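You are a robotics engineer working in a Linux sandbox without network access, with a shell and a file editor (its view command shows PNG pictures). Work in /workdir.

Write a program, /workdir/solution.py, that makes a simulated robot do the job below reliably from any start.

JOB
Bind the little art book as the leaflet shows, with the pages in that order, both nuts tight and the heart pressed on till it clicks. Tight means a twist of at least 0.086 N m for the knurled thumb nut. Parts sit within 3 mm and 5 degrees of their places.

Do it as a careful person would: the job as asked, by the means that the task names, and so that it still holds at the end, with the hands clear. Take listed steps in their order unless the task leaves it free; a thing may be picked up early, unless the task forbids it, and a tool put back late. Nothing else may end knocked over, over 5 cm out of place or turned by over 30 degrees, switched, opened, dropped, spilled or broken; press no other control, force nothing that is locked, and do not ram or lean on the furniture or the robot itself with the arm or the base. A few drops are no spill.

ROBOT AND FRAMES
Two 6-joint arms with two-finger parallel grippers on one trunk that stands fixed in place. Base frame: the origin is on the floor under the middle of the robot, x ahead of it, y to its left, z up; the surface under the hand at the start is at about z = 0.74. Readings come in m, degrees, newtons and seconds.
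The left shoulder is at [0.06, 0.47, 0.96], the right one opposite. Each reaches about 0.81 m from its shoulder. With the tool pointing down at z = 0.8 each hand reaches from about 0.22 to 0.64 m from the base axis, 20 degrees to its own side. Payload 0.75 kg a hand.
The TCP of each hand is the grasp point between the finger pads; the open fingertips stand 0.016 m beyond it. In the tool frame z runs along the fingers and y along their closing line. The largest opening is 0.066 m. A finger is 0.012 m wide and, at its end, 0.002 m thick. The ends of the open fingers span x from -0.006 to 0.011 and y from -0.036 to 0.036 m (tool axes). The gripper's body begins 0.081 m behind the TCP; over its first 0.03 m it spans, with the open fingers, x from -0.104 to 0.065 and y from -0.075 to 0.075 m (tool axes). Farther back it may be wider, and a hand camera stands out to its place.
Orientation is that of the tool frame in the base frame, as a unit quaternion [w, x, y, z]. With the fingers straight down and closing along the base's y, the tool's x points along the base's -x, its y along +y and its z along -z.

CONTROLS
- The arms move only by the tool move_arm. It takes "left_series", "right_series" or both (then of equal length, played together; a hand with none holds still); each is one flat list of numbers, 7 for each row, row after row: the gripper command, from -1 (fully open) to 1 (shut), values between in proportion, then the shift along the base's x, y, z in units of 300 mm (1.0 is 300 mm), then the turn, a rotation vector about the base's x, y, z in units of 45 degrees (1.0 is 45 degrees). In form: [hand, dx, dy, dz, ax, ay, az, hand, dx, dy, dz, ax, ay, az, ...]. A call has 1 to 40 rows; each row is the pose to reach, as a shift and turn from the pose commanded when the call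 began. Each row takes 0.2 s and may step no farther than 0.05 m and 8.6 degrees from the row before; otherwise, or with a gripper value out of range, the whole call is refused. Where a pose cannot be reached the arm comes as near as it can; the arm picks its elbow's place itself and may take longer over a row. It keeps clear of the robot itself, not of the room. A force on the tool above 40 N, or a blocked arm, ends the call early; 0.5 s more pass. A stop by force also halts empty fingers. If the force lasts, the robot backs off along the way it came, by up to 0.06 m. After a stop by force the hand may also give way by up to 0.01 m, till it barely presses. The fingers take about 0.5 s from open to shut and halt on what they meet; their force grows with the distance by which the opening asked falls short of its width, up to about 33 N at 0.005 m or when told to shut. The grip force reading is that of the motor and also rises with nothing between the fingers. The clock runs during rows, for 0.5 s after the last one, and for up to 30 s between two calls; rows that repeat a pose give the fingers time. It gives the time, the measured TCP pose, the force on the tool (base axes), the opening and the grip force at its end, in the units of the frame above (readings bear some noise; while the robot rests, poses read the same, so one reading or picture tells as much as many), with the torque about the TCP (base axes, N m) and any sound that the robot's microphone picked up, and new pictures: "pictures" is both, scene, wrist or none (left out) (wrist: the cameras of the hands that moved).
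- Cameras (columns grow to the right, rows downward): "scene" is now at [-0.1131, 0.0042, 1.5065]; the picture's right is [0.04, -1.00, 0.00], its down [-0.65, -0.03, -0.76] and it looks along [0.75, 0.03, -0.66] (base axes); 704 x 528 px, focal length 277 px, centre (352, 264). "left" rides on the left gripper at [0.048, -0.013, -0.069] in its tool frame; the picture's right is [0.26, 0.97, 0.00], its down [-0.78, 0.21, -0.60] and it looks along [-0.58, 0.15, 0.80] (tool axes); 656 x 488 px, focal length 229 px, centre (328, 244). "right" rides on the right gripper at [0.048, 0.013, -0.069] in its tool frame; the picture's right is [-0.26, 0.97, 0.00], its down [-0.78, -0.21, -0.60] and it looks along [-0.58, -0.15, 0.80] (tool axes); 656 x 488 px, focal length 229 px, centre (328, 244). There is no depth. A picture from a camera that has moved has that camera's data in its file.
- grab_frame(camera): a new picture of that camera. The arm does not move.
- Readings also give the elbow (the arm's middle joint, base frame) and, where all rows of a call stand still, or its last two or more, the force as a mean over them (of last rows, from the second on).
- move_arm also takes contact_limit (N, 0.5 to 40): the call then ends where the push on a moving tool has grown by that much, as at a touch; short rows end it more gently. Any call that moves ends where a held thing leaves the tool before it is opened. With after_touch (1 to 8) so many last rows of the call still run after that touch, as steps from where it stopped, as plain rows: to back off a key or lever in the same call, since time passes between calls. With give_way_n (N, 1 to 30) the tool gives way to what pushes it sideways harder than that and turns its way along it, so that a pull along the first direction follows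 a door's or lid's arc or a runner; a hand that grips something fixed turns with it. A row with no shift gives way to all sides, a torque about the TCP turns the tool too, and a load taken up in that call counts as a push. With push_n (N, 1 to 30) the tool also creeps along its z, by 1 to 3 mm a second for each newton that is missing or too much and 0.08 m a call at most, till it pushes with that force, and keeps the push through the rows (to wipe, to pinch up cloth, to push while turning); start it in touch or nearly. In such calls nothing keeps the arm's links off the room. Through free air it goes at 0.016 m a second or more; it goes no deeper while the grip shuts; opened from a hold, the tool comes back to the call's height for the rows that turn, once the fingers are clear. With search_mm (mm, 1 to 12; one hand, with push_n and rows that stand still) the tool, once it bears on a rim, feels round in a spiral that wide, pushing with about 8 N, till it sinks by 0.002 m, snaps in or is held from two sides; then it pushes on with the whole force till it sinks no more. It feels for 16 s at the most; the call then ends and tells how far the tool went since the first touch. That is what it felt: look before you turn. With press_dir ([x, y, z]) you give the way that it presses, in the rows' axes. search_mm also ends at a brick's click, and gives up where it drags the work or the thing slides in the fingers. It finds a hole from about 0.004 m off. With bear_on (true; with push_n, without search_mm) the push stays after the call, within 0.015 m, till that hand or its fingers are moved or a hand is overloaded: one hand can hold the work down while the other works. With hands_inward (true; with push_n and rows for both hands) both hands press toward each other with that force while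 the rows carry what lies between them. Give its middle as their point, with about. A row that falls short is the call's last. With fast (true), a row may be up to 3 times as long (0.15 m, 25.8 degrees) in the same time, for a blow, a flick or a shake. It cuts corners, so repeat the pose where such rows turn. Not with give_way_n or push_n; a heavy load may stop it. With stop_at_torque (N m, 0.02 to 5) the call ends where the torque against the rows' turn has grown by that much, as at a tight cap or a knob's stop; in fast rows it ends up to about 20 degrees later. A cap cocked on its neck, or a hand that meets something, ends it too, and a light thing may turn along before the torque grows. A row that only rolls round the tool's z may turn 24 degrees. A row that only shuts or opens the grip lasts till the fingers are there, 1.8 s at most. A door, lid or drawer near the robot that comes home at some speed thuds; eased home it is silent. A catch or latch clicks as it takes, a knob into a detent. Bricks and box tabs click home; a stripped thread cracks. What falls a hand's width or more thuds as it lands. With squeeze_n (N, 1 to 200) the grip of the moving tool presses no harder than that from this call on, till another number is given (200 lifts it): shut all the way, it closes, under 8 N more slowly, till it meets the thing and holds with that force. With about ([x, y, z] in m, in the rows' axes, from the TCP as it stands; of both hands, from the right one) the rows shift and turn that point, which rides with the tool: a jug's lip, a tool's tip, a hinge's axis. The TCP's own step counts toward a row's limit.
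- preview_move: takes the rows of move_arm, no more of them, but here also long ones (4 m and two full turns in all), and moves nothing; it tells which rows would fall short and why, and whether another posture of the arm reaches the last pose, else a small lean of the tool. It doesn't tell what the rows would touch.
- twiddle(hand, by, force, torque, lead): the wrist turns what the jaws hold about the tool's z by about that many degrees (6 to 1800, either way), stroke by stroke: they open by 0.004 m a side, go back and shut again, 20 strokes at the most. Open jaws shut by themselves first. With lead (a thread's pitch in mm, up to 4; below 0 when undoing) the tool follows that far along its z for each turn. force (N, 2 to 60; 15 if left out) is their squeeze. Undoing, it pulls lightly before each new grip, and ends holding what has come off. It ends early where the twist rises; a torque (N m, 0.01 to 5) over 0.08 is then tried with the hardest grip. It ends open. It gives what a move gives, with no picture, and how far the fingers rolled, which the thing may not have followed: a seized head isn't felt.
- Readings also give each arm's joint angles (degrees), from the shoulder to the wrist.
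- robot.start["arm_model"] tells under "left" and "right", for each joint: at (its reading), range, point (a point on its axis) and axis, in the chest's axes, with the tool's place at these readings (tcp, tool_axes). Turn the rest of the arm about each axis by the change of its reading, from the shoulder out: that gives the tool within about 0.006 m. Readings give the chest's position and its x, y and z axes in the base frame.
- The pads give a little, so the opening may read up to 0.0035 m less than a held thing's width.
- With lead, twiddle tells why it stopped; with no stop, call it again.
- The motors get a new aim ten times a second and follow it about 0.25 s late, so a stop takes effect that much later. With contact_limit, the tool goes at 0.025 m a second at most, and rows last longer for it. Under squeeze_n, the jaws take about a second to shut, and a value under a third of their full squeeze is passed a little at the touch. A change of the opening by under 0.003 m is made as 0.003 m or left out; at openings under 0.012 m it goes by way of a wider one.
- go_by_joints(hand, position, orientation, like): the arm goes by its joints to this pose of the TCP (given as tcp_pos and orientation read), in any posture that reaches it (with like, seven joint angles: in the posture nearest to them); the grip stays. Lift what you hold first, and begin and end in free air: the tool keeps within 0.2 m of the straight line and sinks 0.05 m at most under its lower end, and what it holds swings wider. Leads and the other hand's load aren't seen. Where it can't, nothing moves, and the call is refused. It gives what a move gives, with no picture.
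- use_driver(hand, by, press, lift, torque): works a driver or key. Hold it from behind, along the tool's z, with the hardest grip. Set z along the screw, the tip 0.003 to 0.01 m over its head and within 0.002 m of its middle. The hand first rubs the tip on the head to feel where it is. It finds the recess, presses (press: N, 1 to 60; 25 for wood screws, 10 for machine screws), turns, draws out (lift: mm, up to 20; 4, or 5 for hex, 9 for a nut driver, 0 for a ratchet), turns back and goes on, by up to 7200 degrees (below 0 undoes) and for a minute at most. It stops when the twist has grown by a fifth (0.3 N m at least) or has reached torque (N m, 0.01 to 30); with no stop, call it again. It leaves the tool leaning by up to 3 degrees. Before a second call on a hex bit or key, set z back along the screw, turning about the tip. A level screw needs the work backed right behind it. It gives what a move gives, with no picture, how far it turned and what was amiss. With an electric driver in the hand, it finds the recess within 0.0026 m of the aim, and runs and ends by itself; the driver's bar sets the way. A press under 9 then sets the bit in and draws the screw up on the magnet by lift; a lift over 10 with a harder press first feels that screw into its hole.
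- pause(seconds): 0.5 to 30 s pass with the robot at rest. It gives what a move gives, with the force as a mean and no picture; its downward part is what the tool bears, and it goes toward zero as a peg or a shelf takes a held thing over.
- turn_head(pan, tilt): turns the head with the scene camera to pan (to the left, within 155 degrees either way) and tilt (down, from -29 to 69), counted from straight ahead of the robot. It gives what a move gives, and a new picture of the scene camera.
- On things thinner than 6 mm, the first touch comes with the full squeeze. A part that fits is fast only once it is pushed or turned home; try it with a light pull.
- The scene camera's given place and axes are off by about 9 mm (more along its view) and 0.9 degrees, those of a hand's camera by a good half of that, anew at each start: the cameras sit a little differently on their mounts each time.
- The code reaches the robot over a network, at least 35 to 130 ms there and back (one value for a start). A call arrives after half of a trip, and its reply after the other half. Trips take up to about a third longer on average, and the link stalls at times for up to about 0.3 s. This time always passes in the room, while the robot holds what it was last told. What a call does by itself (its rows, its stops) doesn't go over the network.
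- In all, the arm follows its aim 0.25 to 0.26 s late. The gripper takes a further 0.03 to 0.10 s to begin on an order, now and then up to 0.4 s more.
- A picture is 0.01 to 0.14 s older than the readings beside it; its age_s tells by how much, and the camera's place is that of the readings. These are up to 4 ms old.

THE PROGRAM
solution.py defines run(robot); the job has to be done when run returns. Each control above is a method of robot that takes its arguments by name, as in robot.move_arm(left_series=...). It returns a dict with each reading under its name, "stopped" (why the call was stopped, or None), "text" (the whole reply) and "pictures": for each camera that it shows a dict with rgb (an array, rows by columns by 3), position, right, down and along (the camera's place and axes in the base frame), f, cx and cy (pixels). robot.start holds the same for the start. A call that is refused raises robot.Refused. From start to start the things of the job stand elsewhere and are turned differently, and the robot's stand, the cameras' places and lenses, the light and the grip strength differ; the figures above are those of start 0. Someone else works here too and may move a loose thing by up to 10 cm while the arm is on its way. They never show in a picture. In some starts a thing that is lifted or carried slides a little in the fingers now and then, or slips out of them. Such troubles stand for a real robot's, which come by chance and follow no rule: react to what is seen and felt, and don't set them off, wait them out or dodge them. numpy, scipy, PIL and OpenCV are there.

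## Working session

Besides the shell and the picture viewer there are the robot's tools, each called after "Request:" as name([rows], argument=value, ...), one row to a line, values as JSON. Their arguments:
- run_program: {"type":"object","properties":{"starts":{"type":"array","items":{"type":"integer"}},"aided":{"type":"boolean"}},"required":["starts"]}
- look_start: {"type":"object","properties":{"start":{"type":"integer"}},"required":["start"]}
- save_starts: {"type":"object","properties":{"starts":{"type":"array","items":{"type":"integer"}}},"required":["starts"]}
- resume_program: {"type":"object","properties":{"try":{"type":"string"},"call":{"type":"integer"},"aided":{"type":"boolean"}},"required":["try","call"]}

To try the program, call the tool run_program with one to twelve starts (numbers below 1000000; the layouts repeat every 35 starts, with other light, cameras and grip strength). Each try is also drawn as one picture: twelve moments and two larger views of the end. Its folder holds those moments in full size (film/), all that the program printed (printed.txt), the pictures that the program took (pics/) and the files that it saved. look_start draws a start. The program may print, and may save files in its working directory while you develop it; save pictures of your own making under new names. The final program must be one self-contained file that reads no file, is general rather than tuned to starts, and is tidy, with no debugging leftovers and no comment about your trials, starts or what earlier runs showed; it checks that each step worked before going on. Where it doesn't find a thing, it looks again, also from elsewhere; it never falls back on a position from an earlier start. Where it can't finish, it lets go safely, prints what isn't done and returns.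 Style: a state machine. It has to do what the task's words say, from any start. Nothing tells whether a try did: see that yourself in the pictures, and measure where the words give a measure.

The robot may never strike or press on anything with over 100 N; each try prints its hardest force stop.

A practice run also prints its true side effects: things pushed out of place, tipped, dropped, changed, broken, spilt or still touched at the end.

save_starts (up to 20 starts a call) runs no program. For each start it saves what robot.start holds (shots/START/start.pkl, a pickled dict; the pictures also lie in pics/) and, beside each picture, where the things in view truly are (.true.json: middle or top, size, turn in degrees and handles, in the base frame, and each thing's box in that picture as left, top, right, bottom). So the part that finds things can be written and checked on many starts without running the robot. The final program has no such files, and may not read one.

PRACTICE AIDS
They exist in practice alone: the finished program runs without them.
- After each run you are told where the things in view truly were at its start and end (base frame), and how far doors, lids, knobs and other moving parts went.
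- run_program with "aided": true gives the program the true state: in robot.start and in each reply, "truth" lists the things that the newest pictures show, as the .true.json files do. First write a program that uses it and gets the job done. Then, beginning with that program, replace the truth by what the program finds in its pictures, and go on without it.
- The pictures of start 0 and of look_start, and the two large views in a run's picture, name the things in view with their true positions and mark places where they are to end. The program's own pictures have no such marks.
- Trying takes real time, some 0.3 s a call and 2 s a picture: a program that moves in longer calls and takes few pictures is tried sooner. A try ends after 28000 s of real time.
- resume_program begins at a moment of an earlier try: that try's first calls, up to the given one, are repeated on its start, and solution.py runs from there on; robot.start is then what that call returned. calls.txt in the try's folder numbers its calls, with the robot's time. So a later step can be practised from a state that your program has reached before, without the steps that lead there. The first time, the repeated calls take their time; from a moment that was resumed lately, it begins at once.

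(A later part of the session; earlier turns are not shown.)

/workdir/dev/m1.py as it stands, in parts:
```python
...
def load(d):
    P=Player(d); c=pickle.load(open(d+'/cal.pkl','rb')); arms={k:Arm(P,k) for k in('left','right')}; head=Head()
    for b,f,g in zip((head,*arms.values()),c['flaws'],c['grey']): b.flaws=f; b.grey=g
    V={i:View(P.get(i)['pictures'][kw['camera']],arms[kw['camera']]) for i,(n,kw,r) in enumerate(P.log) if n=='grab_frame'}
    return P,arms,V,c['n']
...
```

```bash
cd /workdir; cat src/e_work.py src/f_plan.py
```

```text
# ---------------------------------------------------------------------------------------------
# Looking about
# ---------------------------------------------------------------------------------------------

# Hand poses for the first pictures: yaw, lean and the camera's height over the table.
SURVEY_LOOKS = ((90, -25, 0.15), (60, -10, 0.2), (0, -15, 0.16), (-50, 15, 0.2), (-90, 20, 0.17), (0, 15, 0.19),
                (100, 0, 0.17))


class Workshop:
    """What the robot knows of the table, and how it moves and looks about there."""

    def __init__(self, robot):
        self.robot, self.head = robot, Head()
        self.arms = [Arm(robot, side) for side in ("left", "right")]
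        self.pages = [Part(colour + " page", PAGE, (colour,)) for colour in PAGE_ORDER]
        self.spacers = [Part("spacer", SPACER, ("white",)) for _ in self.pages]
        self.front = Part("front cover", FRONT_COVER, ("dark",))
        self.back = Part("back cover", BACK_COVER, ("dark",))
        self.nuts = [Part("nut", NUT, (*BRASS, "yellow", "white")) for _ in POSTS]
        self.heart = Part("heart", HEART, ("crimson", "maroon", "pink"))
        self.loose = [*self.pages, *self.spacers, self.front, *self.nuts, self.heart]
        self.bound = [self.back]
        self.load, self.active = {}, None
        self.furniture = Relief()
        self.furniture.add([[0, -1, 0], [STAND_FRONT, -1, 0], [STAND_FRONT, 1, 0], [0, 1, 0]], 0, STAND_TOP)

    # Room

    @property
    def tips(self):
        """The frame between the tips of the posts."""
        return self.back.pose @ shift(z=POST_HEIGHT)

    def relief(self, without=()):
        relief = Relief(self.furniture)
        carried = [part for part, _ in self.load.values()]
        for part in self.loose + self.bound:
            if part.pose is not None and part not in carried and part not in without:
                for corners in part.corners(), *(ORNAMENTS if part.shape is PAGE else ()):
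                    relief.add(apply(part.pose, corners), 1.5 * MM)
        if self.back.pose is not None and self.back not in carried and self.back not in without:
            for tip in apply(self.tips, POSTS):
                relief.add([tip], 7 * MM)
        return relief

    def in_the_way(self, part, pose, site):
        """Whether a small part at that pose would be under the book or too near it for the fingers."""
        local = apply(inverse(site) @ pose, part.corners()) - BACK_COVER.middle
        return part is not self.back and bool((abs(local[:, :2]) < BACK_COVER.size / 2 + 16 * MM).all(1).any())

    def room(self, arm, tool, relief):
        """The gap under the hand and its load at a pose; negative also where the arm cannot go."""
        opening = max(arm.opening, FULL_OPENING * (1 - arm.grip) / 2)
        if arm.spare(tool) < -4 * MM or not keeps_off_stand(arm, tool, opening):
            return -1.0
        points = hand_points(opening)
        if arm in self.load:
            part, held = self.load[arm]
            points = np.concatenate([points, apply(held, part.underside())])
        return relief.clearance(apply(tool, points))

    def travel(self, arm, goal, margin=12 * MM):
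        """Go up, across and down to a pose, no higher than the way needs."""
        if self.active not in (None, arm):
            self.park(self.active)
        self.active = arm
        if not arm.aim_known:
            arm.take_aim()
        relief, here = self.relief(), arm.tool
        first, last = (min(margin, self.room(arm, pose, relief) - 3 * MM) for pose in (here, goal))
        for rise, inward in sorted(itertools.product(np.arange(0, 0.3, 0.01), (0, 0.05, 0.1)), key=sum):
            height = min(here[2, 3], goal[2, 3]) + rise
            up, over = (arm.drawn_in(shift(-inward, 0, max(0, height - pose[2, 3])) @ pose) for pose in (here, goal))
            legs = (up, over, margin, 30), (here, up, first, 8), (over, goal, last, 8)
            if all(self.room(arm, pose, relief) > least
                   for start, end, least, count in legs for pose in arm.line(start, end, np.linspace(0, 1, count))):
                break
        else:
            raise Setback("there is no free way for the hand")
        route = [end for start, end in ((here, up), (up, over), (over, goal)) if abs(gap(start, end)).max() > 1e-4]
        stopped = route and arm.glide(*route, speed=0.15 if arm in self.load else 0.22)
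        if stopped:
            raise Setback("a move was stopped: " + stopped)

    def park(self, arm):
        self.active = arm
        self.travel(arm, shift(0.3, 0.5 * arm.sign, 1.03) @ pointing(0))
        self.active = None

    # Pictures

    def snap(self, arm):
        return View(self.robot.grab_frame(camera=arm.side)["pictures"][arm.side], arm)

    def vantage(self, arm, target, yaw, lean, height, relief):
        """A pose with the target in the clear part of the picture, drawn in till it is free and in reach."""
        tool = pointing(yaw, lean)
        sight = tool[:3, :3] @ [-0.25, 0, 1]
        tool[:3, 3] = target + sight / sight[2] * height - tool[:3, :3] @ arm.mount[:3, 3]
        tool[0, 3] = max(tool[0, 3], 0.27)
        home = np.array([0.32, 0.3 * arm.sign, tool[2, 3] + 0.08])
        for share in np.linspace(0, 1, 30):
            pose = shift(*share * (home - tool[:3, 3])) @ tool
            if arm.spare(pose) > 3 * MM and self.room(arm, pose, relief) > 15 * MM:
                return pose
        return None

    def look_at(self, arm, target, yaw, lean, height):
        """A list with one picture of the target, or an empty one if there is no such pose."""
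        pose = self.vantage(arm, target, yaw, lean, height, self.relief())
        if pose is None:
            return []
        self.travel(arm, pose)
        return [self.snap(arm)]

    def overview(self):
        for arm in self.arms:
            self.park(arm)
        return View(self.robot.turn_head(pan=8, tilt=50)["pictures"]["scene"], self.head)

    def search(self, parts, views, low, high):
        """Look for some parts in pictures of a patch of the table, and note those that are found."""
        for part in parts:
            part.pose = None
        for shape, colours in dict.fromkeys((part.shape, part.colours) for part in parts):
            wanted = [part for part in parts if (part.shape, part.colours) == (shape, colours)]
            plan = Plan(views, low, high, MAT_TOP + (6 if shape is BACK_COVER else 10) * MM, 2 * MM)
            rows, columns = np.moveaxis(self.furniture.cells(plan.grid), -1, 0)
            taken = (self.furniture.heights[rows, columns] > 0.77) | (plan.grid[..., 0] < 0.19)
            for other in self.loose + self.bound:
                if other.pose is not None and other is not self.carried():
                    taken |= plan.within(other.shape, other.pose, 1 * MM)
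            for score, guess in plan.spot(wanted[0], len(wanted) + 8, taken):
                pose = examine(views, wanted[0], guess) if score > 0.2 else None
                if pose is not None and not self.occupied(wanted[0], pose):
                    wanted.pop(0).pose = pose
                    if not wanted:
                        break

    def carried(self):
        return next((part for part, _ in self.load.values()), None)

    def occupied(self, part, pose):
        """Whether at that pose the part would run through, or lie under, one that is known."""
        points = apply(pose, part.underside() * [1, 1, 0.3])
        for other in self.loose + self.bound:
            if other is not part and other.pose is not None and other is not self.carried():
                local = apply(inverse(other.pose), points) - other.shape.middle
                if np.mean((abs(local[:, :2]) < other.shape.size / 2).all(1) & (local[:, 2] < 1 * MM)) > 0.15:
                    return True
        return False

    def survey(self):
        """Find the pages, calibrate both arms on them, and find everything else."""
        scene = self.overview()
        self.head.grey = mat_grey([scene])
        plan = Plan([scene], (0.2, -0.45), (0.8, 0.75), RAIL_TOP + PAGE.thickness, 3 * MM)
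        for page in self.pages:
            page.pose = plan.spot(page, 1, ~plan.known)[0][1]
        bare, self.furniture = self.furniture, Relief(self.furniture)
        far = max(page.middle[0] for page in self.pages) + 0.07
        self.furniture.add([[0, -1, 0], [1, -1, 0], [1, 1, 0], [0, 1, 0]], 0, 0.815)
        self.furniture.add([[far, -1, 0], [1, -1, 0], [1, 1, 0], [far, 1, 0]], 0, 1.05)
        views = []
        for arm in self.arms:
            nearest = sorted(self.pages, key=lambda page: np.linalg.norm(page.middle - arm.shoulder))
            targets = [page.middle for page in nearest[:4 if arm.sign > 0 else 3]]
            low, high = np.min([page.middle for page in self.pages], 0), np.max([page.middle for page in self.pages], 0)
            looks = list(zip(SURVEY_LOOKS + SURVEY_LOOKS[::-1], itertools.cycle(targets)))
            y = low[1] + (0.175 if arm.sign > 0 else -0.1)
            looks += [((yaw, -15, 0.17), np.array([x, y, low[2]]))
                      for yaw, x in ((90, low[0]), (30, low[0] + 0.05), (90, high[0] - 0.03), (20, high[0] - 0.03))]
            own = [view for (yaw, lean, height), target in looks
                   for view in self.look_at(arm, target, arm.sign * yaw * DEG, lean * DEG, height)]
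            arm.grey = mat_grey(own)
            views += own
        self.furniture = bare
        calibrate([scene] + views, self.pages, (60, 60, 40, 30, 20, 12, 6))
        for page in self.pages:
            page.pose = right_way_round(views, page, page.pose)
        self.enter_leaflet(scene)
        patch = low[:2] - (0.12, 0.3), high[:2] + (0.17, 0.15)
        self.search(self.spacers, views, *patch)
        boards = [part for part in self.pages + self.spacers if part.pose is not None]
        for part in boards:
            part.pose = level(*part.pose[:2, 3], RAIL_TOP + part.shape.thickness, yaw_of(part.pose))
        miss, _, _ = calibrate([scene] + views, boards, (4, 3, 2, 2))
        log("calibrated", len(views), len(miss), np.median(abs(miss)))  #DEV
        self.search([self.back, self.front, *self.nuts, self.heart], views + [scene], *patch)
        self.enter_mat(boards)

    def enter_leaflet(self, scene):
        """The leaflet is the white thing that leans back behind the mat."""
        far, middle = max(page.middle[0] for page in self.pages), np.mean([page.middle[1] for page in self.pages])
        plan = Plan([scene], (far + 0.06, middle - 0.6), (far + 0.4, middle + 0.4), MAT_TOP - 4 * MM, 3 * MM)
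        darkest, brightest = plan.colours.min(-1), plan.colours.max(-1)
        white = cv2.morphologyEx(((darkest > 1.35) & (brightest < 1.3 * darkest)).astype(np.uint8),
                                 cv2.MORPH_CLOSE, np.ones((5, 5)))
        count, labels, stats, _ = cv2.connectedComponentsWithStats(white)
        for label in range(1, count):
            if stats[label, cv2.CC_STAT_AREA] > 1000:
                for step in range(8):
                    self.furniture.add(plan.grid[labels == label] + [0.02 * step, 0, 0], 6 * MM, 0.78 + 0.036 * step)

    def enter_mat(self, boards):
        """The mat reaches at least as far as the boards on it, and these lie across pairs of rails."""
        yaw = np.angle(np.mean([np.exp(2j * (yaw_of(part.pose) + np.pi / 2)) for part in boards])) / 2 - np.pi / 2
        corners = apply(turn("z", -yaw), np.concatenate([apply(part.pose, part.corners()) for part in boards]))
        low, high = corners.min(0), corners.max(0)
        self.mat = turn("z", yaw) @ shift(*(low + high)[:2] / 2, MAT_TOP)
        self.mat_size = (high - low)[:2] + 10 * MM
        xs = np.sort(apply(inverse(self.mat), [part.middle for part in boards])[:, 0])
        self.tracks = [group.mean() for group in np.split(xs, np.flatnonzero(np.diff(xs) > 50 * MM) + 1)]
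        for x, side in itertools.product(self.tracks, (-1, 1)):
            ends = [[x + side * 24 * MM, end * self.mat_size[1] / 2, RAIL_TOP - MAT_TOP] for end in (-1, 1)]
            self.furniture.add(apply(self.mat, ends), 4.5 * MM)
# ---------------------------------------------------------------------------------------------
# Planning
# ---------------------------------------------------------------------------------------------

@dataclass(eq=False)
class Hold:
    """A way to grip a part: the tool's pose in the part's frame, and the width between the pads.
    Only some holds are fit for the assembly itself; the others serve to set a part down elsewhere."""
    tool: np.ndarray
    width: float
    opening: float
    cost: float
    assembles: bool = True


def pads_at(point, below, yaw, lean):
    """The tool with its pads round a point, reaching so far below it (mm, degrees)."""
    tool, lean = pointing(yaw * DEG, lean * DEG), lean * DEG
    beyond = (below * MM - PAD_WIDTH / 2 * abs(np.sin(lean))) / np.cos(lean)
    return shift(*np.multiply(point, MM) - tool[:3, :3] @ (FINGERTIP - [0, 0, beyond])) @ tool


@functools.lru_cache
def holds(shape):
    """All the holds on a shape. A slight lean away from the camera gives it the best view."""
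    half, width, around = shape.thickness / 2 / MM, shape.size[1], range(0, 360, 15)
    if shape is BACK_COVER:
        return [Hold(pads_at((x, 0, 36), 12, yaw, lean), 4.5 * MM, 30 * MM, abs(lean + 5) / 20)
                for x in (-36, 36) for yaw in around for lean in range(-45, 46, 15)]
    if shape is NUT:
        upright = [Hold(shift(z=FINGERTIP[2] - 8.5 * MM) @ pointing(yaw * DEG), 22 * MM, 34 * MM, 0) for yaw in around]
        return upright + [Hold(pads_at((0, 0, -half), half - 2, yaw, lean), 22 * MM, 34 * MM, abs(lean) / 20, False)
                          for yaw in around for lean in (-40, -30, -15, 15, 30, 40)]
    if shape is HEART:
        result = []
        for yaw in 90, -90, 45, -45, 135, -135:
            closing, outline = turn("z", yaw * DEG)[:2, 1], shape.outlines[0]
            ends = outline[[np.argmin(outline @ closing), np.argmax(outline @ closing)]]
            width, across = np.ptp(ends @ closing), abs(yaw) == 90
            result += [Hold(pads_at((*ends.mean(0) / MM, -half), half - 2.5, yaw, lean), width, width + 12 * MM,
                            abs(lean) / 20 + (not across), across and abs(lean) <= 15) for lean in range(-45, 46, 5)]
        return result
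    return [Hold(pads_at((0, shape.middle[1] / MM, -half), half + reach, yaw, lean), width,
                 min(width + 10 * MM, FULL_OPENING), abs(lean + 20) / 20 + extra, lean <= 10)
            for yaw in (0, 180) for lean in range(-45, 46, 5) for reach, extra in ((2, 0), (0, 3))]


@dataclass
class Move:
    """A part is to go to a target: its place in the book, or a stop on the way there."""
    part: Part
    arm: Arm
    hold: Hold
    target: np.ndarray
    final: bool
    cost: float


def strain(arm, hold, pose, relief):
    """What it costs an arm to hold a part so at that pose; infinite where it has no reach or no room."""
    tool = pose @ hold.tool
    spare = arm.spare(tool)
    if spare < 6 * MM or arm.spare(shift(z=45 * MM) @ tool) < 0:
        return np.inf
    if relief.clearance(apply(tool, hand_points(hold.opening))) < -1 * MM or not keeps_off_stand(arm, tool, hold.opening):
        return np.inf
    return max(0.0, 1 - spare / (50 * MM)) ** 2


class Planner:
    """Finds the arm, the hold and, if need be, the stop by which a part gets to one of its places."""

    def __init__(self, shop, part, without=()):
        self.shop, self.part, self.relief = shop, part, shop.relief(without=[part, *without])
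        self.grips = [(arm, hold) for arm in shop.arms for hold in holds(part.shape)]
        self.starts = self.usable(self.grips, part.pose, shop.relief() if part.shape is BACK_COVER else self.relief)

    def usable(self, grips, pose, relief):
        """The grips that work at a pose with their costs, the best first."""
        rated = [(hold.cost + strain(arm, hold, pose, relief), arm, hold) for arm, hold in grips]
        return sorted((entry for entry in rated if entry[0] < np.inf), key=lambda entry: entry[0])

    def best(self, targets, final=True):
        """The best move to one of the targets with one of the grips that work at the start."""
        best = None
        for cost, arm, hold in self.starts:
            if best and best.cost < cost:
                break
            for target in targets if hold.assembles or not final else ():
                roll = abs(wrap(yaw_of(target) - yaw_of(self.part.pose)))
                total = cost + strain(arm, hold, target, self.relief) + 0.1 * roll
                if total < (best.cost if best else np.inf):
                    best = Move(self.part, arm, hold, target, final, total)
        return best

    def stops(self, near):
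        """Free places to lie on the rails or on the mat, those near a pose first."""
        shop, shape = self.shop, self.part.shape
        thin, half = shape in (PAGE, SPACER, FRONT_COVER), shop.mat_size / 2
        xs, ys = (np.arange(0.035 - end, end - 0.034, 0.02) for end in half)
        spots = [(x, y, RAIL_TOP - MAT_TOP, 0.0) for x in shop.tracks for y in ys if thin]
        spots += [(x, y, 0.0, 0.3) for x in xs for y in ys]
        spots.sort(key=lambda spot: spot[3] + distance(shop.mat @ shift(*spot[:3]), near))
        margins = [[x, y, 0] for x in (-15 * MM, 15 * MM) for y in (-15 * MM, 15 * MM)]
        footprint = np.concatenate([self.part.underside() + margin for margin in margins])
        yaws = [0] if shape is NUT else (0, 180) if thin else range(0, 360, 45)
        for x, y, z, _ in spots:
            for yaw in yaws:
                pose = shop.mat @ level(x, y, z + shape.thickness, yaw * DEG) @ shift(*-shape.middle)
                if self.relief.clearance(apply(pose, footprint)) > -0.5 * MM and not shop.in_the_way(self.part, pose, shop.site):
                    yield pose

    def by_stop(self, places):
        """The first of two moves that get the part to one of its places."""
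        ends = list({(arm, hold) for place in places for _, arm, hold in self.usable(self.grips, place, self.relief)
                     if hold.assembles})
        moves = []
        for stop in self.stops(places[0]) if self.starts and ends else ():
            onward = self.usable(ends, stop, self.relief)
            move = onward and self.best([stop], False)
            if move:
                move.cost += onward[0][0] + 0.02 * len(moves)
                moves.append(move)
                if len(moves) == 12:
                    break
        return min(moves, key=lambda move: move.cost, default=None)


def choose_site(shop):
    """Where to build the book: on bare mat, with its spine to the rear like the pages', where the
    parts get most easily and a hand can stand upright over both posts."""
    small, half = [*shop.nuts, shop.heart], shop.mat_size / 2
    bare = shop.relief(without=[shop.back, *small])
    planners = [Planner(shop, part, [shop.back, *small]) for part in (*shop.pages, *shop.spacers, shop.front)]
    footprint = np.concatenate([shop.back.underside() + [x, 0, 1.5 * MM] for x in (-8 * MM, 8 * MM)])
    sites = [shop.mat @ shift(x, y, BACK_COVER.thickness) @ shift(*-BACK_COVER.middle)
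             for x in np.arange(-half[0], half[0], 0.012) for y in np.arange(0.035 - half[1], half[1] - 0.035, 0.015)]

    def cost(site):
        if bare.clearance(apply(site, footprint)) < 0:
            return np.inf
        spare = max(min(arm.spare(shift(*tip) @ pointing(0)) for tip in apply(site @ shift(z=POST_HEIGHT), POSTS))
                    for arm in shop.arms)
        if spare < 25 * MM:
            return np.inf
        moves = [planner.best([site @ shift(z=7 * MM) @ turn("z", yaw)
                               for yaw in np.arange(planner.part.shape.symmetry) * np.pi]) for planner in planners]
        return (sum(min(move.cost, 3) if move else 3 for move in moves) + 4 * max(0, 1 - spare / (100 * MM))
                + sum(2 * shop.in_the_way(part, part.pose, site) for part in small) + 2 * (site is not shop.back.pose))

    return min(sites + [shop.back.pose] * bool(abs(wrap(yaw_of(shop.back.pose) - yaw_of(shop.mat))) < 25 * DEG), key=cost)
```

```bash
cd /workdir; cat src/g_job.py dev/drive.py dev/show.sh dev/build.py dev/v1.py dev/harness.py dev/p1.py solution.py
```

```text
# ---------------------------------------------------------------------------------------------
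# The job
# ---------------------------------------------------------------------------------------------

class State(Enum):
    SURVEY = auto()
    PLAN = auto()
    LOOK = auto()
    SEARCH = auto()
    DRAG = auto()
    PICK = auto()
    SET_DOWN = auto()
    THREAD = auto()
    SCREW = auto()
    PRESS = auto()
    DONE = auto()


RELEASE_HEIGHT = 3 * MM
UP = np.array([0, 0, 1.0])


class Binder(Workshop):
    """The states of the job; each does one step, checks it, and names the next state."""

    def __init__(self, robot):
        super().__init__(robot)
        self.move = self.site = None

    def do_survey(self):
        self.survey()
        self.site = choose_site(self)
        log("site", apply(self.site, BACK_COVER.middle) * 1000)  #DEV
        return State.PLAN

    @property
    def stack_top(self):
        """The frame between the posts on top of the boards that are bound so far."""
        return self.back.pose @ shift(z=sum(part.shape.thickness for part in self.bound[1:16]))

    def next_parts(self):
        """The parts of which one has to be moved next, and the places that it may go to."""
        if len(self.bound) == 1:
            for part in (*self.nuts, self.heart):
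                if self.in_the_way(part, part.pose, self.site):
                    return [part], None
            if distance(self.back.pose, self.site) > 10 * MM or abs(gap(self.back.pose, self.site)[5]) > 10 * DEG:
                return [self.back], [self.site]
        order = [*itertools.chain(*(([page], self.spacers) for page in self.pages)), [self.front], self.nuts, self.nuts,
                 [self.heart]]
        parts = [part for part in order[len(self.bound) - 1] if part in self.loose]
        shape, seat = parts[0].shape, self.stack_top @ shift(z=parts[0].shape.thickness)
        if shape is NUT:
            return parts, [seat @ shift(*POSTS[2 - len(parts)]) @ turn("z", yaw * DEG) for yaw in range(0, 360, 15)]
        if shape is HEART:
            return parts, [seat @ shift(*STUD[:2])]
        return parts, [seat @ level(0, 0, RELEASE_HEIGHT, k * np.pi) for k in range(shape.symmetry)]

    def do_plan(self):
        if not self.loose:
            return State.DONE
        parts, places = self.next_parts()
        planners = [Planner(self, part) for part in parts]
        if places is None:
            moves = [planners[0].best(list(itertools.islice(planners[0].stops(parts[0].pose), 40)), False)]
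        else:
            moves = [planner.best(places) for planner in planners]
            moves = moves if any(moves) else [planner.by_stop(places) for planner in planners]
        self.move = min(filter(None, moves), key=lambda move: move.cost, default=None)
        if self.move is None:
            self.part = min(parts, key=lambda part: part.middle[0])
            return State.DRAG
        self.part = self.move.part
        log("PLAN", self.part.name, self.move.arm.side, "final" if self.move.final else "stop", self.part.middle * 1000, self.move.target[:3, 3] * 1000, self.move.cost)  #DEV
        return State.LOOK

    def close_views(self, arm, target, tool):
        """Two pictures of a point, taken with the hand turned about as in that pose."""
        yaw, lean = np.arctan2(-tool[0, 1], tool[1, 1]), min(-np.arcsin(tool[2, 0]), 10 * DEG)
        return [view for side, height in ((1, 0.15), (-1, 0.135))
                for view in self.look_at(arm, target + side * 25 * MM * tool[:3, 1], yaw, lean, height)]

    def do_look(self):
        part, arm, hold = self.part, self.move.arm, self.move.hold
        arm.set_opening(FULL_OPENING)
        expected = part.pose
        pose = examine(self.close_views(arm, part.middle, expected @ hold.tool), part, expected)
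        if pose is None:
            return State.SEARCH
        part.pose = pose
        step = gap(expected, pose)
        log("  seen", step[:3] * 1000, step[3:] / DEG)  #DEV
        return State.PLAN if np.linalg.norm(step[:3]) > 5 * MM or abs(step[5]) > 10 * DEG else State.PICK

    def do_pick(self):
        part, arm, hold = self.part, self.move.arm, self.move.hold
        tool = part.pose @ hold.tool
        lowest = apply(tool, hand_points(hold.opening))[:, 2].min()
        depth = max(part.pose[2, 3] - lowest, 0) + 2 * MM if part is not self.back else 6 * MM
        arm.set_opening(hold.opening)
        self.travel(arm, shift(z=depth + 30 * MM) @ tool)
        if arm.home_in(shift(z=depth) @ tool, np.eye(4), 1.2 * MM) > 2.5 * MM:
            raise Setback("the hand does not come to rest over the " + part.name)
        left = arm.sink(arm.tool[2, 3] - tool[2, 3])
        log("  sunk", left * 1000, gap(arm.tool, tool)[:3] * 1000)  #DEV
        if left > 2 * MM:
            raise Setback("the fingers do not get round the " + part.name)
        arm.squeeze(15 if part.shape in (PAGE, SPACER, FRONT_COVER) else 30)
        log("  gripped", arm.opening * 1000, arm.reply[arm.side + "_gripper_force"], gap(arm.tool, tool)[:3] * 1000)  #DEV
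        held = inverse(arm.tool) @ part.pose
        self.load[arm] = part, shift(y=(inverse(hold.tool) - held)[1, 3]) @ held
        arm.glide(shift(z=30 * MM) @ arm.tool, speed=0.06)
        log("  lifted", arm.opening * 1000, arm.reply["stopped"])  #DEV
        if not -4 * MM < arm.opening - hold.width < 2.5 * MM:
            raise Setback("the " + part.name + " is not in the hand")
        if not self.move.final or part is self.back:
            return State.SET_DOWN
        return {NUT: State.SCREW, HEART: State.PRESS}.get(part.shape, State.THREAD)

    def in_hand(self, arm, view):
        """Measure how the carried part sits in the fingers. Returns how far it was from where it was thought to be."""
        part, held = self.load[arm]
        tool = view.camera @ inverse(arm.camera_in_tool())
        free = np.array([3 * MM, 3 * MM, 3 * MM, 0.06, 0.1, 1e-4 if part.shape is NUT else 0.06])
        pose, count, share = fit([view], part, tool @ held, free, (20, 12, 6, 3, 2))
        step = gap(tool @ held, pose)
        log("  in hand", count, share, step[:3] * 1000, step[3:] / DEG)  #DEV
        if count < 12 or share < 0.4:
            raise Setback("the " + part.name + " does not show in the hand")
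        self.load[arm] = part, inverse(tool) @ pose
        view.hide(apply(inverse(view.camera) @ pose, part.corners()), 3)
        return step

    def let_go(self, arm, pose):
        part, _ = self.load.pop(arm)
        arm.set_opening(self.move.hold.opening)
        part.pose = pose
        arm.glide(shift(z=max(25 * MM, self.tips[2, 3] - arm.tool[2, 3] + 25 * MM)) @ arm.tool, speed=0.08)

    def do_set_down(self):
        part, arm, target = self.part, self.move.arm, self.move.target
        self.travel(arm, shift(z=35 * MM) @ target @ inverse(self.load[arm][1]))
        if part is not self.back:
            self.in_hand(arm, self.snap(arm))
        held = self.load[arm][1]
        arm.home_in(shift(z=3 * MM) @ target, held, 2 * MM)
        left = arm.sink((arm.tool @ held)[2, 3] - target[2, 3] + 0.5 * MM)
        log("  set down", left * 1000)  #DEV
        self.let_go(arm, target)
        if part is self.back:
            self.move.hold = holds(PAGE)[10]
            pose = examine(self.close_views(arm, part.middle, turn("z", yaw_of(target)) @ pointing((1 + arm.sign) / 2 * np.pi, -20 * DEG)), part, target)
            log("  back at", gap(target, pose)[:3] * 1000, gap(target, pose)[3:] / DEG)  #DEV
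            part.pose = level(*pose[:2, 3], MAT_TOP + BACK_COVER.thickness, yaw_of(pose))
        return State.PLAN

    def place_book(self, pose):
        """Note that the book stands where that frame between its posts is."""
        change = level(*pose[:2, 3], self.back.pose[2, 3], yaw_of(pose)) @ inverse(self.back.pose)
        for part in self.bound:
            part.pose = change @ part.pose

    def find_posts(self, view):
        spread = np.array([0.7 * MM, 0.7 * MM, 0.5 * MM, 1e-4, 1e-4, 0.8 * DEG])
        tips, count, share = fit([view], Part("posts", POST_TIPS, BRASS), self.tips, spread, (4, 3, 2))
        log("  posts", count, share, gap(self.tips, tips)[:3] * 1000, gap(self.tips, tips)[5] / DEG)  #DEV
        self.place_book(tips)
        return tips

    def height_on_posts(self, view, part, seat):
        """Find a board that is on the posts, on its seat or caught above it."""
        fits = [fit([view], part, shift(z=rise) @ seat, ANYHOW, (12, 8, 4, 2, 2))
                for rise in np.arange(0, self.tips[2, 3] - seat[2, 3] + 5 * MM, 8 * MM)]
        pose, count, share = max(fits, key=lambda found: found[1])
        log("  seated", count, share, gap(seat, pose)[:3] * 1000, gap(seat, pose)[3:] / DEG)  #DEV
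        return pose

    def beside_posts(self, arm, tool):
        """The pose nearest to `tool` from which the camera sees both tips past the fingers and their load."""
        view = self.snap(arm)
        self.in_hand(arm, view)
        sight = cv2.distanceTransform(np.pad(view.clear, 1), cv2.DIST_L2, 3)
        points = apply(self.tips, np.concatenate([POSTS, POSTS - [0, 0, 6 * MM]]))
        relief = self.relief()

        def margin(pose):
            pixels = view.pixels(apply(inverse(pose @ arm.camera_in_tool()), points))
            return map_coordinates(sight, pixels.T[::-1] + 1, order=0).min()

        steps = sorted(lattice(range(-56, 57, 8), range(-60, 61, 8), (20, 35, 50)), key=np.linalg.norm)
        for step in steps:
            pose = shift(*self.tips[:3, :3] @ step) @ tool
            if margin(pose) > 14 and self.room(arm, pose, relief) > 10 * MM:
                log("  beside", step * 1000)  #DEV
                return pose
        raise Setback("the posts cannot be seen past the hand")

    def do_thread(self):
        part, arm = self.part, self.move.arm
        facing = turn("z", np.pi * round(wrap(yaw_of(self.move.target) - yaw_of(self.back.pose)) / np.pi))
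        over = facing @ shift(z=part.shape.thickness)
        tool = self.tips @ over @ inverse(self.load[arm][1])
        self.travel(arm, self.beside_posts(arm, tool))
        view = self.snap(arm)
        self.in_hand(arm, view)
        tips = self.find_posts(view)
        held = self.load[arm][1]
        arm.home_in(shift(z=1.5 * MM) @ tips @ over, held, 0.6 * MM)
        seat = self.stack_top @ over
        lowest = seat[2, 3] + RELEASE_HEIGHT

        def lower(z, stride):
            left = arm.sink((arm.tool @ held)[2, 3] - max(z, lowest), stride)
            log("  lower", left * 1000, gap(arm.tool @ held, tips @ over)[:3] * 1000, arm.force)  #DEV
            return left < 1.5 * MM

        for attempt in range(4):
            if lower((tips @ over)[2, 3] - 10 * MM, 4 * MM):
                break
            self.in_hand(arm, self.snap(arm))  #DEV
            arm.wiggle((3 + attempt) * DEG)
            log("  wiggled", gap(arm.tool @ held, tips @ over)[:3] * 1000, arm.force)  #DEV
        else:
            raise Setback("the holes have missed the posts")
        self.in_hand(arm, self.snap(arm))  #DEV
        lower(lowest, 7 * MM)
        arm.ease()
        self.let_go(arm, seat)
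        arm.set_opening(FULL_OPENING)
        view = self.snap(arm)
        part.pose = self.height_on_posts(view, part, seat)
        if part.pose[2, 3] - seat[2, 3] > 4 * MM:
            raise Setback("caught")
        self.place_book(part.pose @ facing)
        self.find_posts(view)
        self.loose.remove(part)
        self.bound.append(part)
        return State.PLAN
"""dev only: runs the state machine with checkpoints, so that resume_program can go on from one."""
import sys; sys.path.insert(0,'/workdir/dev')
import book, pickle, traceback, os, io
from book import *
from harness import Recorder
SH={k:getattr(book,k) for k in('PAGE','SPACER','FRONT_COVER','BACK_COVER','NUT','HEART')}
class Pk(pickle.Pickler):
    def persistent_id(s,o):
        if isinstance(o,Recorder): return 'robot'
        if isinstance(o,Shape): return [k for k,v in SH.items() if v is o][0]
        if isinstance(o,Relief): return ('relief',__import__('zlib').compress(o.heights.tobytes(),1))
        if isinstance(o,State): return ('state',o.name)
def loads(b,robot):
    class U(pickle.Unpickler):
        def persistent_load(s,k):
            if k=='robot': return robot
            if k[0]=='state': return State[k[1]]
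            if k[0]=='relief':
                r=Relief(); r.heights=np.frombuffer(__import__('zlib').decompress(k[1]),np.float32).reshape(r.heights.shape).copy(); return r
            return SH[k]
    return U(io.BytesIO(b)).load()
def dumps(o):
    f=io.BytesIO(); Pk(f).dump(o); return f.getvalue()
def checkpoint(run,call,robot=None):
    return loads([b for n,s,b in pickle.load(open(f'/workdir/runs/{run}/ck.pkl','rb')) if n==call][-1],robot)
def drive(robot,resume=None,stop=lambda job,state:False,after=None):
    robot=Recorder(robot); base=0; cks=[]
    if resume: base=resume[1]; job,state=checkpoint(*resume,robot)
    else: job,state=Binder(robot),State.SURVEY
    try:
        while state is not State.DONE and not stop(job,state):
            state=job.step(state) if hasattr(job,'step') else getattr(job,'do_'+state.name.lower())()
            n=base+len(robot.log)-1; cks.append((n,state.name,dumps((job,state)))); log('@',n,state.name)
        if after: after(job)
    except Exception:
        log(traceback.format_exc()); print(traceback.format_exc()[-300:])
    finally:
        robot.save(); pickle.dump(cks,open('ck.pkl','wb'))
#!/bin/bash
# show.sh run [extra pattern to drop]
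grep -v "  home \|examine\|^@\|lifted\|seen\|sunk\|gripped\|beside${2:+\|$2}" /workdir/runs/$1*/notes.txt | cut -c1-140
import glob
open('/workdir/dev/book.py','w').write('\n\n'.join(open(f).read() for f in sorted(glob.glob('/workdir/src/*.py'))))
from m1 import *
from drive import checkpoint
def views(run,call=None):
    cks=pickle.load(open(f'/workdir/runs/{run}/ck.pkl','rb')); P=Player(f'/workdir/runs/{run}'); job,_=checkpoint(run,call or cks[0][0]); arms={a.side:a for a in job.arms}; V={}
    for i,(n,kw,r) in enumerate(P.log):
        if 'left_grip_width' in r:
            for a in job.arms: a.opening=r[a.side+'_grip_width']
        if n=='grab_frame' and kw['camera']!='scene': V[int(P.files[i,kw['camera']].split('/')[-1][:-4].split('_')[0])]=View(P.get(i)['pictures'][kw['camera']],arms[kw['camera']])
    return job,V,P
"""dev only: records what the robot replies, and plays it back offline."""
import pickle, numpy as np, cv2, os, sys, time, traceback
def strip(r):
    r=dict(r)
    if r.get('pictures'): r['pictures']={k:{a:b for a,b in p.items() if a!='rgb'} for k,p in r['pictures'].items()}
    return r
class Recorder:
    def __init__(s,robot):
        s._r=robot; s.start=robot.start; s.Refused=robot.Refused; s.log=[('start',{},strip(robot.start))]
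    def __getattr__(s,name):
        f=getattr(s._r,name)
        def call(**kw):
            try: r=f(**kw)
            except s.Refused as e:
                s.log.append((name,kw,{'refused':str(e)})); raise
            s.log.append((name,kw,strip(r))); return r
        return call
    def save(s): pickle.dump(s.log,open('rec.pkl','wb'))
class End(BaseException): pass
class Player:
    class Refused(Exception): pass
    def __init__(s,d,upto=None,then=None):
        s.d=d; s.log=pickle.load(open(d+'/rec.pkl','rb')); s.i=0; s.index(); s.start=s.get(0); s.upto=upto or len(s.log)-1; s.then=then
        if then: s.Refused=then.Refused
    def index(s):
        import glob
        s.files={}
        for cam in('left','right','scene'):
            fs=sorted(glob.glob(f'{s.d}/pics/*_{cam}.png'),key=lambda f:int(os.path.basename(f).split('_')[0]))
            ids=[i for i,(n,kw,r) in enumerate(s.log) if cam in (r.get('pictures') or {})]
            if len(fs)!=len(ids): print('picture count differs',cam,len(fs),len(ids))
            s.files.update({(i,cam):f for i,f in zip(ids,fs)})
    def get(s,i):
        r=dict(s.log[i][2])
        if r.get('pictures'): r['pictures']={k:dict(p,rgb=cv2.imread(s.files[i,k])[...,::-1].copy()) for k,p in r['pictures'].items()}
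        return r
    def __getattr__(s,name):
        def call(**kw):
            s.i+=1
            if s.i>s.upto:
                if s.then: return getattr(s.then,name)(**kw)
                raise End()
            if s.log[s.i][0]!=name: print('replay differs at',s.i,name,s.log[s.i][0]); raise End()
            if 'refused' in s.log[s.i][2]: raise s.Refused(s.log[s.i][2]['refused'])
            return s.get(s.i)
        return call
import sys; sys.path.insert(0,'/workdir/dev')
from book import *
import json,glob,pickle,time
class R: pass
def world(s,rng):
    r=R(); r.start=pickle.load(open(f'/workdir/shots/{s}/start.pkl','rb')); w=Workshop(r)
    T={}
    for f in glob.glob(f'/workdir/shots/{s}/pics/*.true.json'):
        for t in json.load(open(f))['things']: T[(t['name'],tuple(t['centre']))]=t
    g=lambda n:[t for k,t in T.items() if k[0]==n]
    def P(t,sh,z): return level(*t['centre'][:2],z,t['yaw']*DEG)@shift(*-sh.middle)
    w.back.pose=P(g('back cover')[0],BACK_COVER,.752); w.front.pose=P(g('front cover')[0],FRONT_COVER,.757)
    F=level(*w.front.middle,yaw_of(w.front.pose)+np.pi/2)
    for p,(x,y) in zip(w.pages,((-100,350),(-200,495),(-100,0),(0,495),(-200,0),(-200,350),(-100,495))): p.pose=level(*apply(F,[x*MM,y*MM,0])[:2],.756,yaw_of(w.front.pose))@shift(*-PAGE.middle)
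    for k,p in enumerate(w.spacers): p.pose=level(*apply(F,[(-235+46*k)*MM,-.145,0])[:2],.757,yaw_of(w.front.pose)+np.pi)
    done=[]
    for p in (*w.nuts,w.heart):
        while True:
            c=apply(F,[rng.uniform(-.25,.05),rng.uniform(.07,.28),0])
            if np.hypot(*(c-w.back.middle)[:2])>.09 and all(np.hypot(*(c-d)[:2])>.05 for d in done): break
        done.append(c); p.pose=level(*c[:2],MAT_TOP+p.shape.thickness,rng.uniform(-3.2,3.2))
    w.enter_mat(w.pages+w.spacers); return w
def d(m):
    if m is None: return 'NONE'
    t=m.part.pose@m.hold.tool; lean=-np.degrees(np.arcsin(t[2,0]))
    return f"{m.arm.side[0]}{-lean:.0f}{'' if m.final else '>'}"
if __name__=='__main__':
  for s in map(int,sys.argv[1:]):
    t=time.time(); w=world(s,np.random.default_rng(s)); w.site=choose_site(w); out=[f'{s} front {(w.front.middle[:2]*1000).round()} site {(apply(w.site,BACK_COVER.middle)[:2]*1000).round()} {time.time()-t:.0f}s','blk%d'%sum(w.in_the_way(p,p.pose,w.site) for p in (*w.nuts,w.heart))]
    def go(p,places):
        txt=''
        for k in range(3):
            pl=Planner(w,p); m=pl.best(places) or pl.by_stop(places); txt+=d(m) if pl.starts else 'FAR'
            if m is None: break
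            p.pose=m.target
            if m.final: break
        p.pose=shift(z=-.003)@places[0]; out.append(p.name[:2]+':'+txt)
    if w.site is not w.back.pose: go(w.back,[w.site])
    for p in (*w.nuts,w.heart):
        if w.in_the_way(p,p.pose,w.site): p.pose=next(Planner(w,p).stops(p.pose))
    z=0
    for p in [x for pair in zip(w.pages,w.spacers) for x in pair]+[w.front]:
        z+=p.shape.thickness; go(p,[w.site@shift(z=z+.003)@turn('z',k*np.pi) for k in range(p.shape.symmetry)])
    for p,post in zip(w.nuts,POSTS): go(p,[w.site@shift(*post)@shift(z=z+.011)@turn('z',k*np.pi/3) for k in range(6)])
    go(w.heart,[w.site@shift(0,-.028,z+.0105)])
    print(' '.join(out),f'{time.time()-t:.0f}s',flush=True)
import sys; sys.path.insert(0,'/workdir/dev')
from drive import *
def run(robot):
    drive(robot,("019_start14",189),stop=lambda j,s:len(j.bound)>=16)
```

```bash
cd /workdir; dev/show.sh 022 | tail -50; grep "^@" runs/022_start14/notes.txt | tail -8; ls runs/022_start14 runs/022_start14/film; cat dev/m1.py; cat dev/mont.py
```

```text
  lower 3.74 [-0.73 -0.71  6.22] [-0.6 -2.6  3.7]
  in hand 35 0.6 [-0.09 -0.04 -0.5 ] [ 0.55  0.41 -0.22]
  wiggled [-0.88  0.62 12.83] [0.1 0.5 1.3]
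  lower -2.83 [-0.88  0.62 12.83] [0.1 0.5 1.3]
  in hand 35 0.6 [-0.01  0.09  0.09] [1.1  0.22 0.14]
  lower -0.14 [-0.34  1.03 14.64] [-1.7 -3.6  1.4]
  seated 71 0.93 [ 1.01 -0.66 -3.76] [0.44 1.2  0.58]
  posts 15 0.44 [-0.13  0.42 -0.44] 0.41
PLAN red page left final [449.59 410.4  756.  ] [357.7   78.77 800.  ] 0.01
    homed left 1.5 [ 0.16  0.66 -0.16] [-0.27 -0.16  0.02]
  in hand 71 0.89 [ 0.14 -0.32 -0.11] [0.15 0.11 0.08]
  in hand 76 0.95 [-0.02  0.08 -0.02] [-0.04 -0.03  0.02]
  posts 31 0.91 [0.09 0.13 0.2 ] -0.3
    homed left 3.4 [0.27 0.84 0.86] [-0.14 -0.02 -0.04]
    homed left 3.4 [ 0.47 -0.08 -0.33] [-0.18 -0.09 -0.1 ]
  lower -0.28 [-0.55  0.39 10.29] [ 0.2 -0.7 -0.4]
  in hand 72 0.9 [-0.01 -0.01  0.03] [-0.01 -0.02 -0.03]
  lower -0.09 [-0.55  0.39 10.29] [ 0.2 -0.7 -0.4]
  seated 85 0.92 [-0.26 -0.14 -4.3 ] [-0.01  0.42  0.05]
  posts 27 0.79 [ 0.14 -0.22 -0.57] 0.21
PLAN spacer right final [ 584.21 -230.51  757.  ] [357.67  78.55 804.  ] 0.09
    homed right 2.8 [0.79 0.16 1.69] [ 0.1  -0.15  0.23]
  in hand 46 0.79 [ 0.19 -0.36 -0.4 ] [ 0.1   0.27 -0.52]
  in hand 37 0.64 [-0.18 -0.46 -0.14] [ 1.59  1.67 -0.13]
  posts 25 0.74 [ 0.31  0.31 -0.01] 0.34
    homed right 4.4 [ 0.34  0.64 -0.21] [0.15 0.14 0.33]
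    homed right 4.4 [-0.63  0.81 -0.59] [ 0.04 -0.13  0.4 ]
    homed right 4.4 [ 2.29  0.33 -0.46] [ 0.56 -0.12  0.17]
  lower 9.04 [-0.16  0.74 -2.12] [0.9 1.6 1.6]
  in hand 35 0.6 [0.15 0.36 0.16] [-1.44 -1.81 -0.12]
  wiggled [0.47 2.72 0.86] [-2.4 -3.7  0.4]
  lower 5.02 [0.19 2.02 1.95] [-0.9 -0.9  1.3]
  in hand 32 0.55 [ 0.    0.03 -0.13] [ 0.09  0.16 -0.07]
  wiggled [-0.24  2.75  5.15] [0.3 1.2 1. ]
  lower 0.23 [-0.35  2.86  6.74] [1.3 2.1 0.8]
  in hand 29 0.5 [ 0.01 -0.05  0.11] [-0.02 -0.21 -0.06]
  lower 0.25 [-0.35  2.86  6.74] [1.3 2.1 0.8]
  seated 63 0.83 [ 1.13 -2.31 -4.14] [0.28 0.78 0.42]
  posts 19 0.56 [-0.02  0.44 -0.77] -0.07
PLAN front cover right final [546.78 -85.93 756.64] [359.1   76.99 808.  ] 0.28
    homed right 4.2 [ 0.04 -0.16  1.39] [ 0.16 -0.36  0.3 ]
  in hand 61 0.97 [ 0.18 -0.22 -0.06] [ 0.27 -0.14 -0.28]
  in hand 51 0.81 [-0.08 -0.05 -0.09] [0.23 0.03 0.09]
  posts 31 0.91 [ 0.16 -0.02  0.23] 0.26
    homed right 3.8 [-0.04  0.07  0.11] [-0.17  0.13  0.16]
  lower -0.56 [-0.01  0.01  3.81] [-1.3  0.7  1.2]
  in hand 56 0.89 [0.09 0.03 0.06] [-0.06 -0.06 -0.09]
  lower -0.58 [-0.01  0.01  3.81] [-1.3  0.7  1.2]
  seated 71 0.93 [ 0.48  0.59 -4.77] [ 0.25  0.36 -0.07]
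  posts 19 0.56 [-0.   -0.71 -0.45] -0.69
@ 697 LOOK
@ 703 PICK
@ 715 THREAD
@ 747 PLAN
@ 747 LOOK
@ 752 PICK
@ 763 THREAD
@ 778 PLAN
runs/022_start14:
calls.txt
ck.pkl
film
film.png
notes.txt
pics
printed.txt
rec.pkl
solution.py

runs/022_start14/film:
00_309s.png
01_344s.png
02_382s.png
03_424s.png
04_470s.png
05_524s.png
06_581s.png
07_647s.png
08_718s.png
09_797s.png
10_884s.png
11_981s.png
import sys; sys.path.insert(0,'/workdir/dev')
from book import *
from harness import Player
import pickle
np.set_printoptions(linewidth=200,suppress=True,precision=2)
def load(d):
    P=Player(d); c=pickle.load(open(d+'/cal.pkl','rb')); arms={k:Arm(P,k) for k in('left','right')}; head=Head()
    for b,f,g in zip((head,*arms.values()),c['flaws'],c['grey']): b.flaws=f; b.grey=g
    V={i:View(P.get(i)['pictures'][kw['camera']],arms[kw['camera']]) for i,(n,kw,r) in enumerate(P.log) if n=='grab_frame'}
    return P,arms,V,c['n']
def crop(v,X,R,size=260,lines=()):
    cam=inverse(v.camera); u=v.pixels(apply(cam,X)); r=229*R/apply(cam,X)[2]; k=size/2/r
    M=np.array([[k,0,size/2-k*u[0]],[0,k,size/2-k*u[1]]]); im=cv2.warpAffine(v.rgb,M,(size,size),flags=cv2.INTER_CUBIC)
    for L in lines:
        p=(v.pixels(apply(cam,L))-u)*k+size/2
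        for q in p: cv2.circle(im,tuple(np.round(q).astype(int)),1,(0,255,255),-1)
    return im
def sheet(ims,cols,f='/tmp/m.png'):
    ims=list(ims); ims+=[ims[0]*0]*(-len(ims)%cols); cv2.imwrite(f,np.vstack([np.hstack(ims[i:i+cols]) for i in range(0,len(ims),cols)])[...,::-1])
if __name__=='__main__':
    P,arms,V,n=load('runs/013_start14'); C=[v for i,v in V.items() if i>=n]; print(len(C),[a.flaws.round(3) for a in arms.values()])
    for k,v in enumerate(C): cv2.imwrite(f'/tmp/c{k:02d}.png',v.rgb[...,::-1])
import sys
from PIL import Image, ImageDraw
def mont(files,cols=2,out='/tmp/m.png',scale=1.0,crop=None):
    ims=[Image.open(f).convert('RGB') for f in files]
    if crop: ims=[i.crop(crop) for i in ims]
    ims=[i.resize((int(i.width*scale),int(i.height*scale)),Image.LANCZOS) for i in ims]
    w=max(i.width for i in ims);h=max(i.height for i in ims)
    W=Image.new('RGB',(w*cols,h*((len(ims)+cols-1)//cols)))
    for k,im in enumerate(ims):
        ImageDraw.Draw(im).text((3,3),files[k].split('/')[-1],fill=(255,255,0))
        W.paste(im,((k%cols)*w,(k//cols)*h))
    W.save(out)
if __name__=='__main__':
    import argparse
    a=argparse.ArgumentParser(); a.add_argument('f',nargs='+'); a.add_argument('-c',type=int,default=2); a.add_argument('-s',type=float,default=1); a.add_argument('-o',default='/tmp/m.png'); a.add_argument('--crop',type=int,nargs=4)
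    a=a.parse_args(); mont(a.f,a.c,a.o,a.s,a.crop)
```

```bash
cd /workdir; ls runs/022_start14/pics | tail -6; python3 dev/mont.py $(ls runs/022_start14/pics/*.png | tail -4) -c 2 -s 1; python3 - <<'E'
import json,glob
for f in glob.glob('/workdir/shots/14/pics/*scene*.true.json'):
    d=json.load(open(f))
    for t in d['things']:
        if 'page' not in t['name'] and 'spacer' not in t['name']: print(t)
    print([k for k in d])
E
```

```text
820_right.json
820_right.png
828_right.json
828_right.png
832_right.json
832_right.png
{'name': 'back cover', 'centre': [0.446, 0.081, 0.777], 'size': [0.11, 0.058, 0.061], 'yaw': 142.0, 'tilt': 0, 'foot_top_z': [0.746, 0.807], 'box': [349, 282, 385, 310]}
{'name': 'front cover', 'centre': [0.547, -0.087, 0.757], 'size': [0.11, 0.058, 0.008], 'yaw': -90.0, 'tilt': 0, 'foot_top_z': [0.753, 0.761], 'box': [403, 272, 435, 290]}
['time_s', 'things']
```

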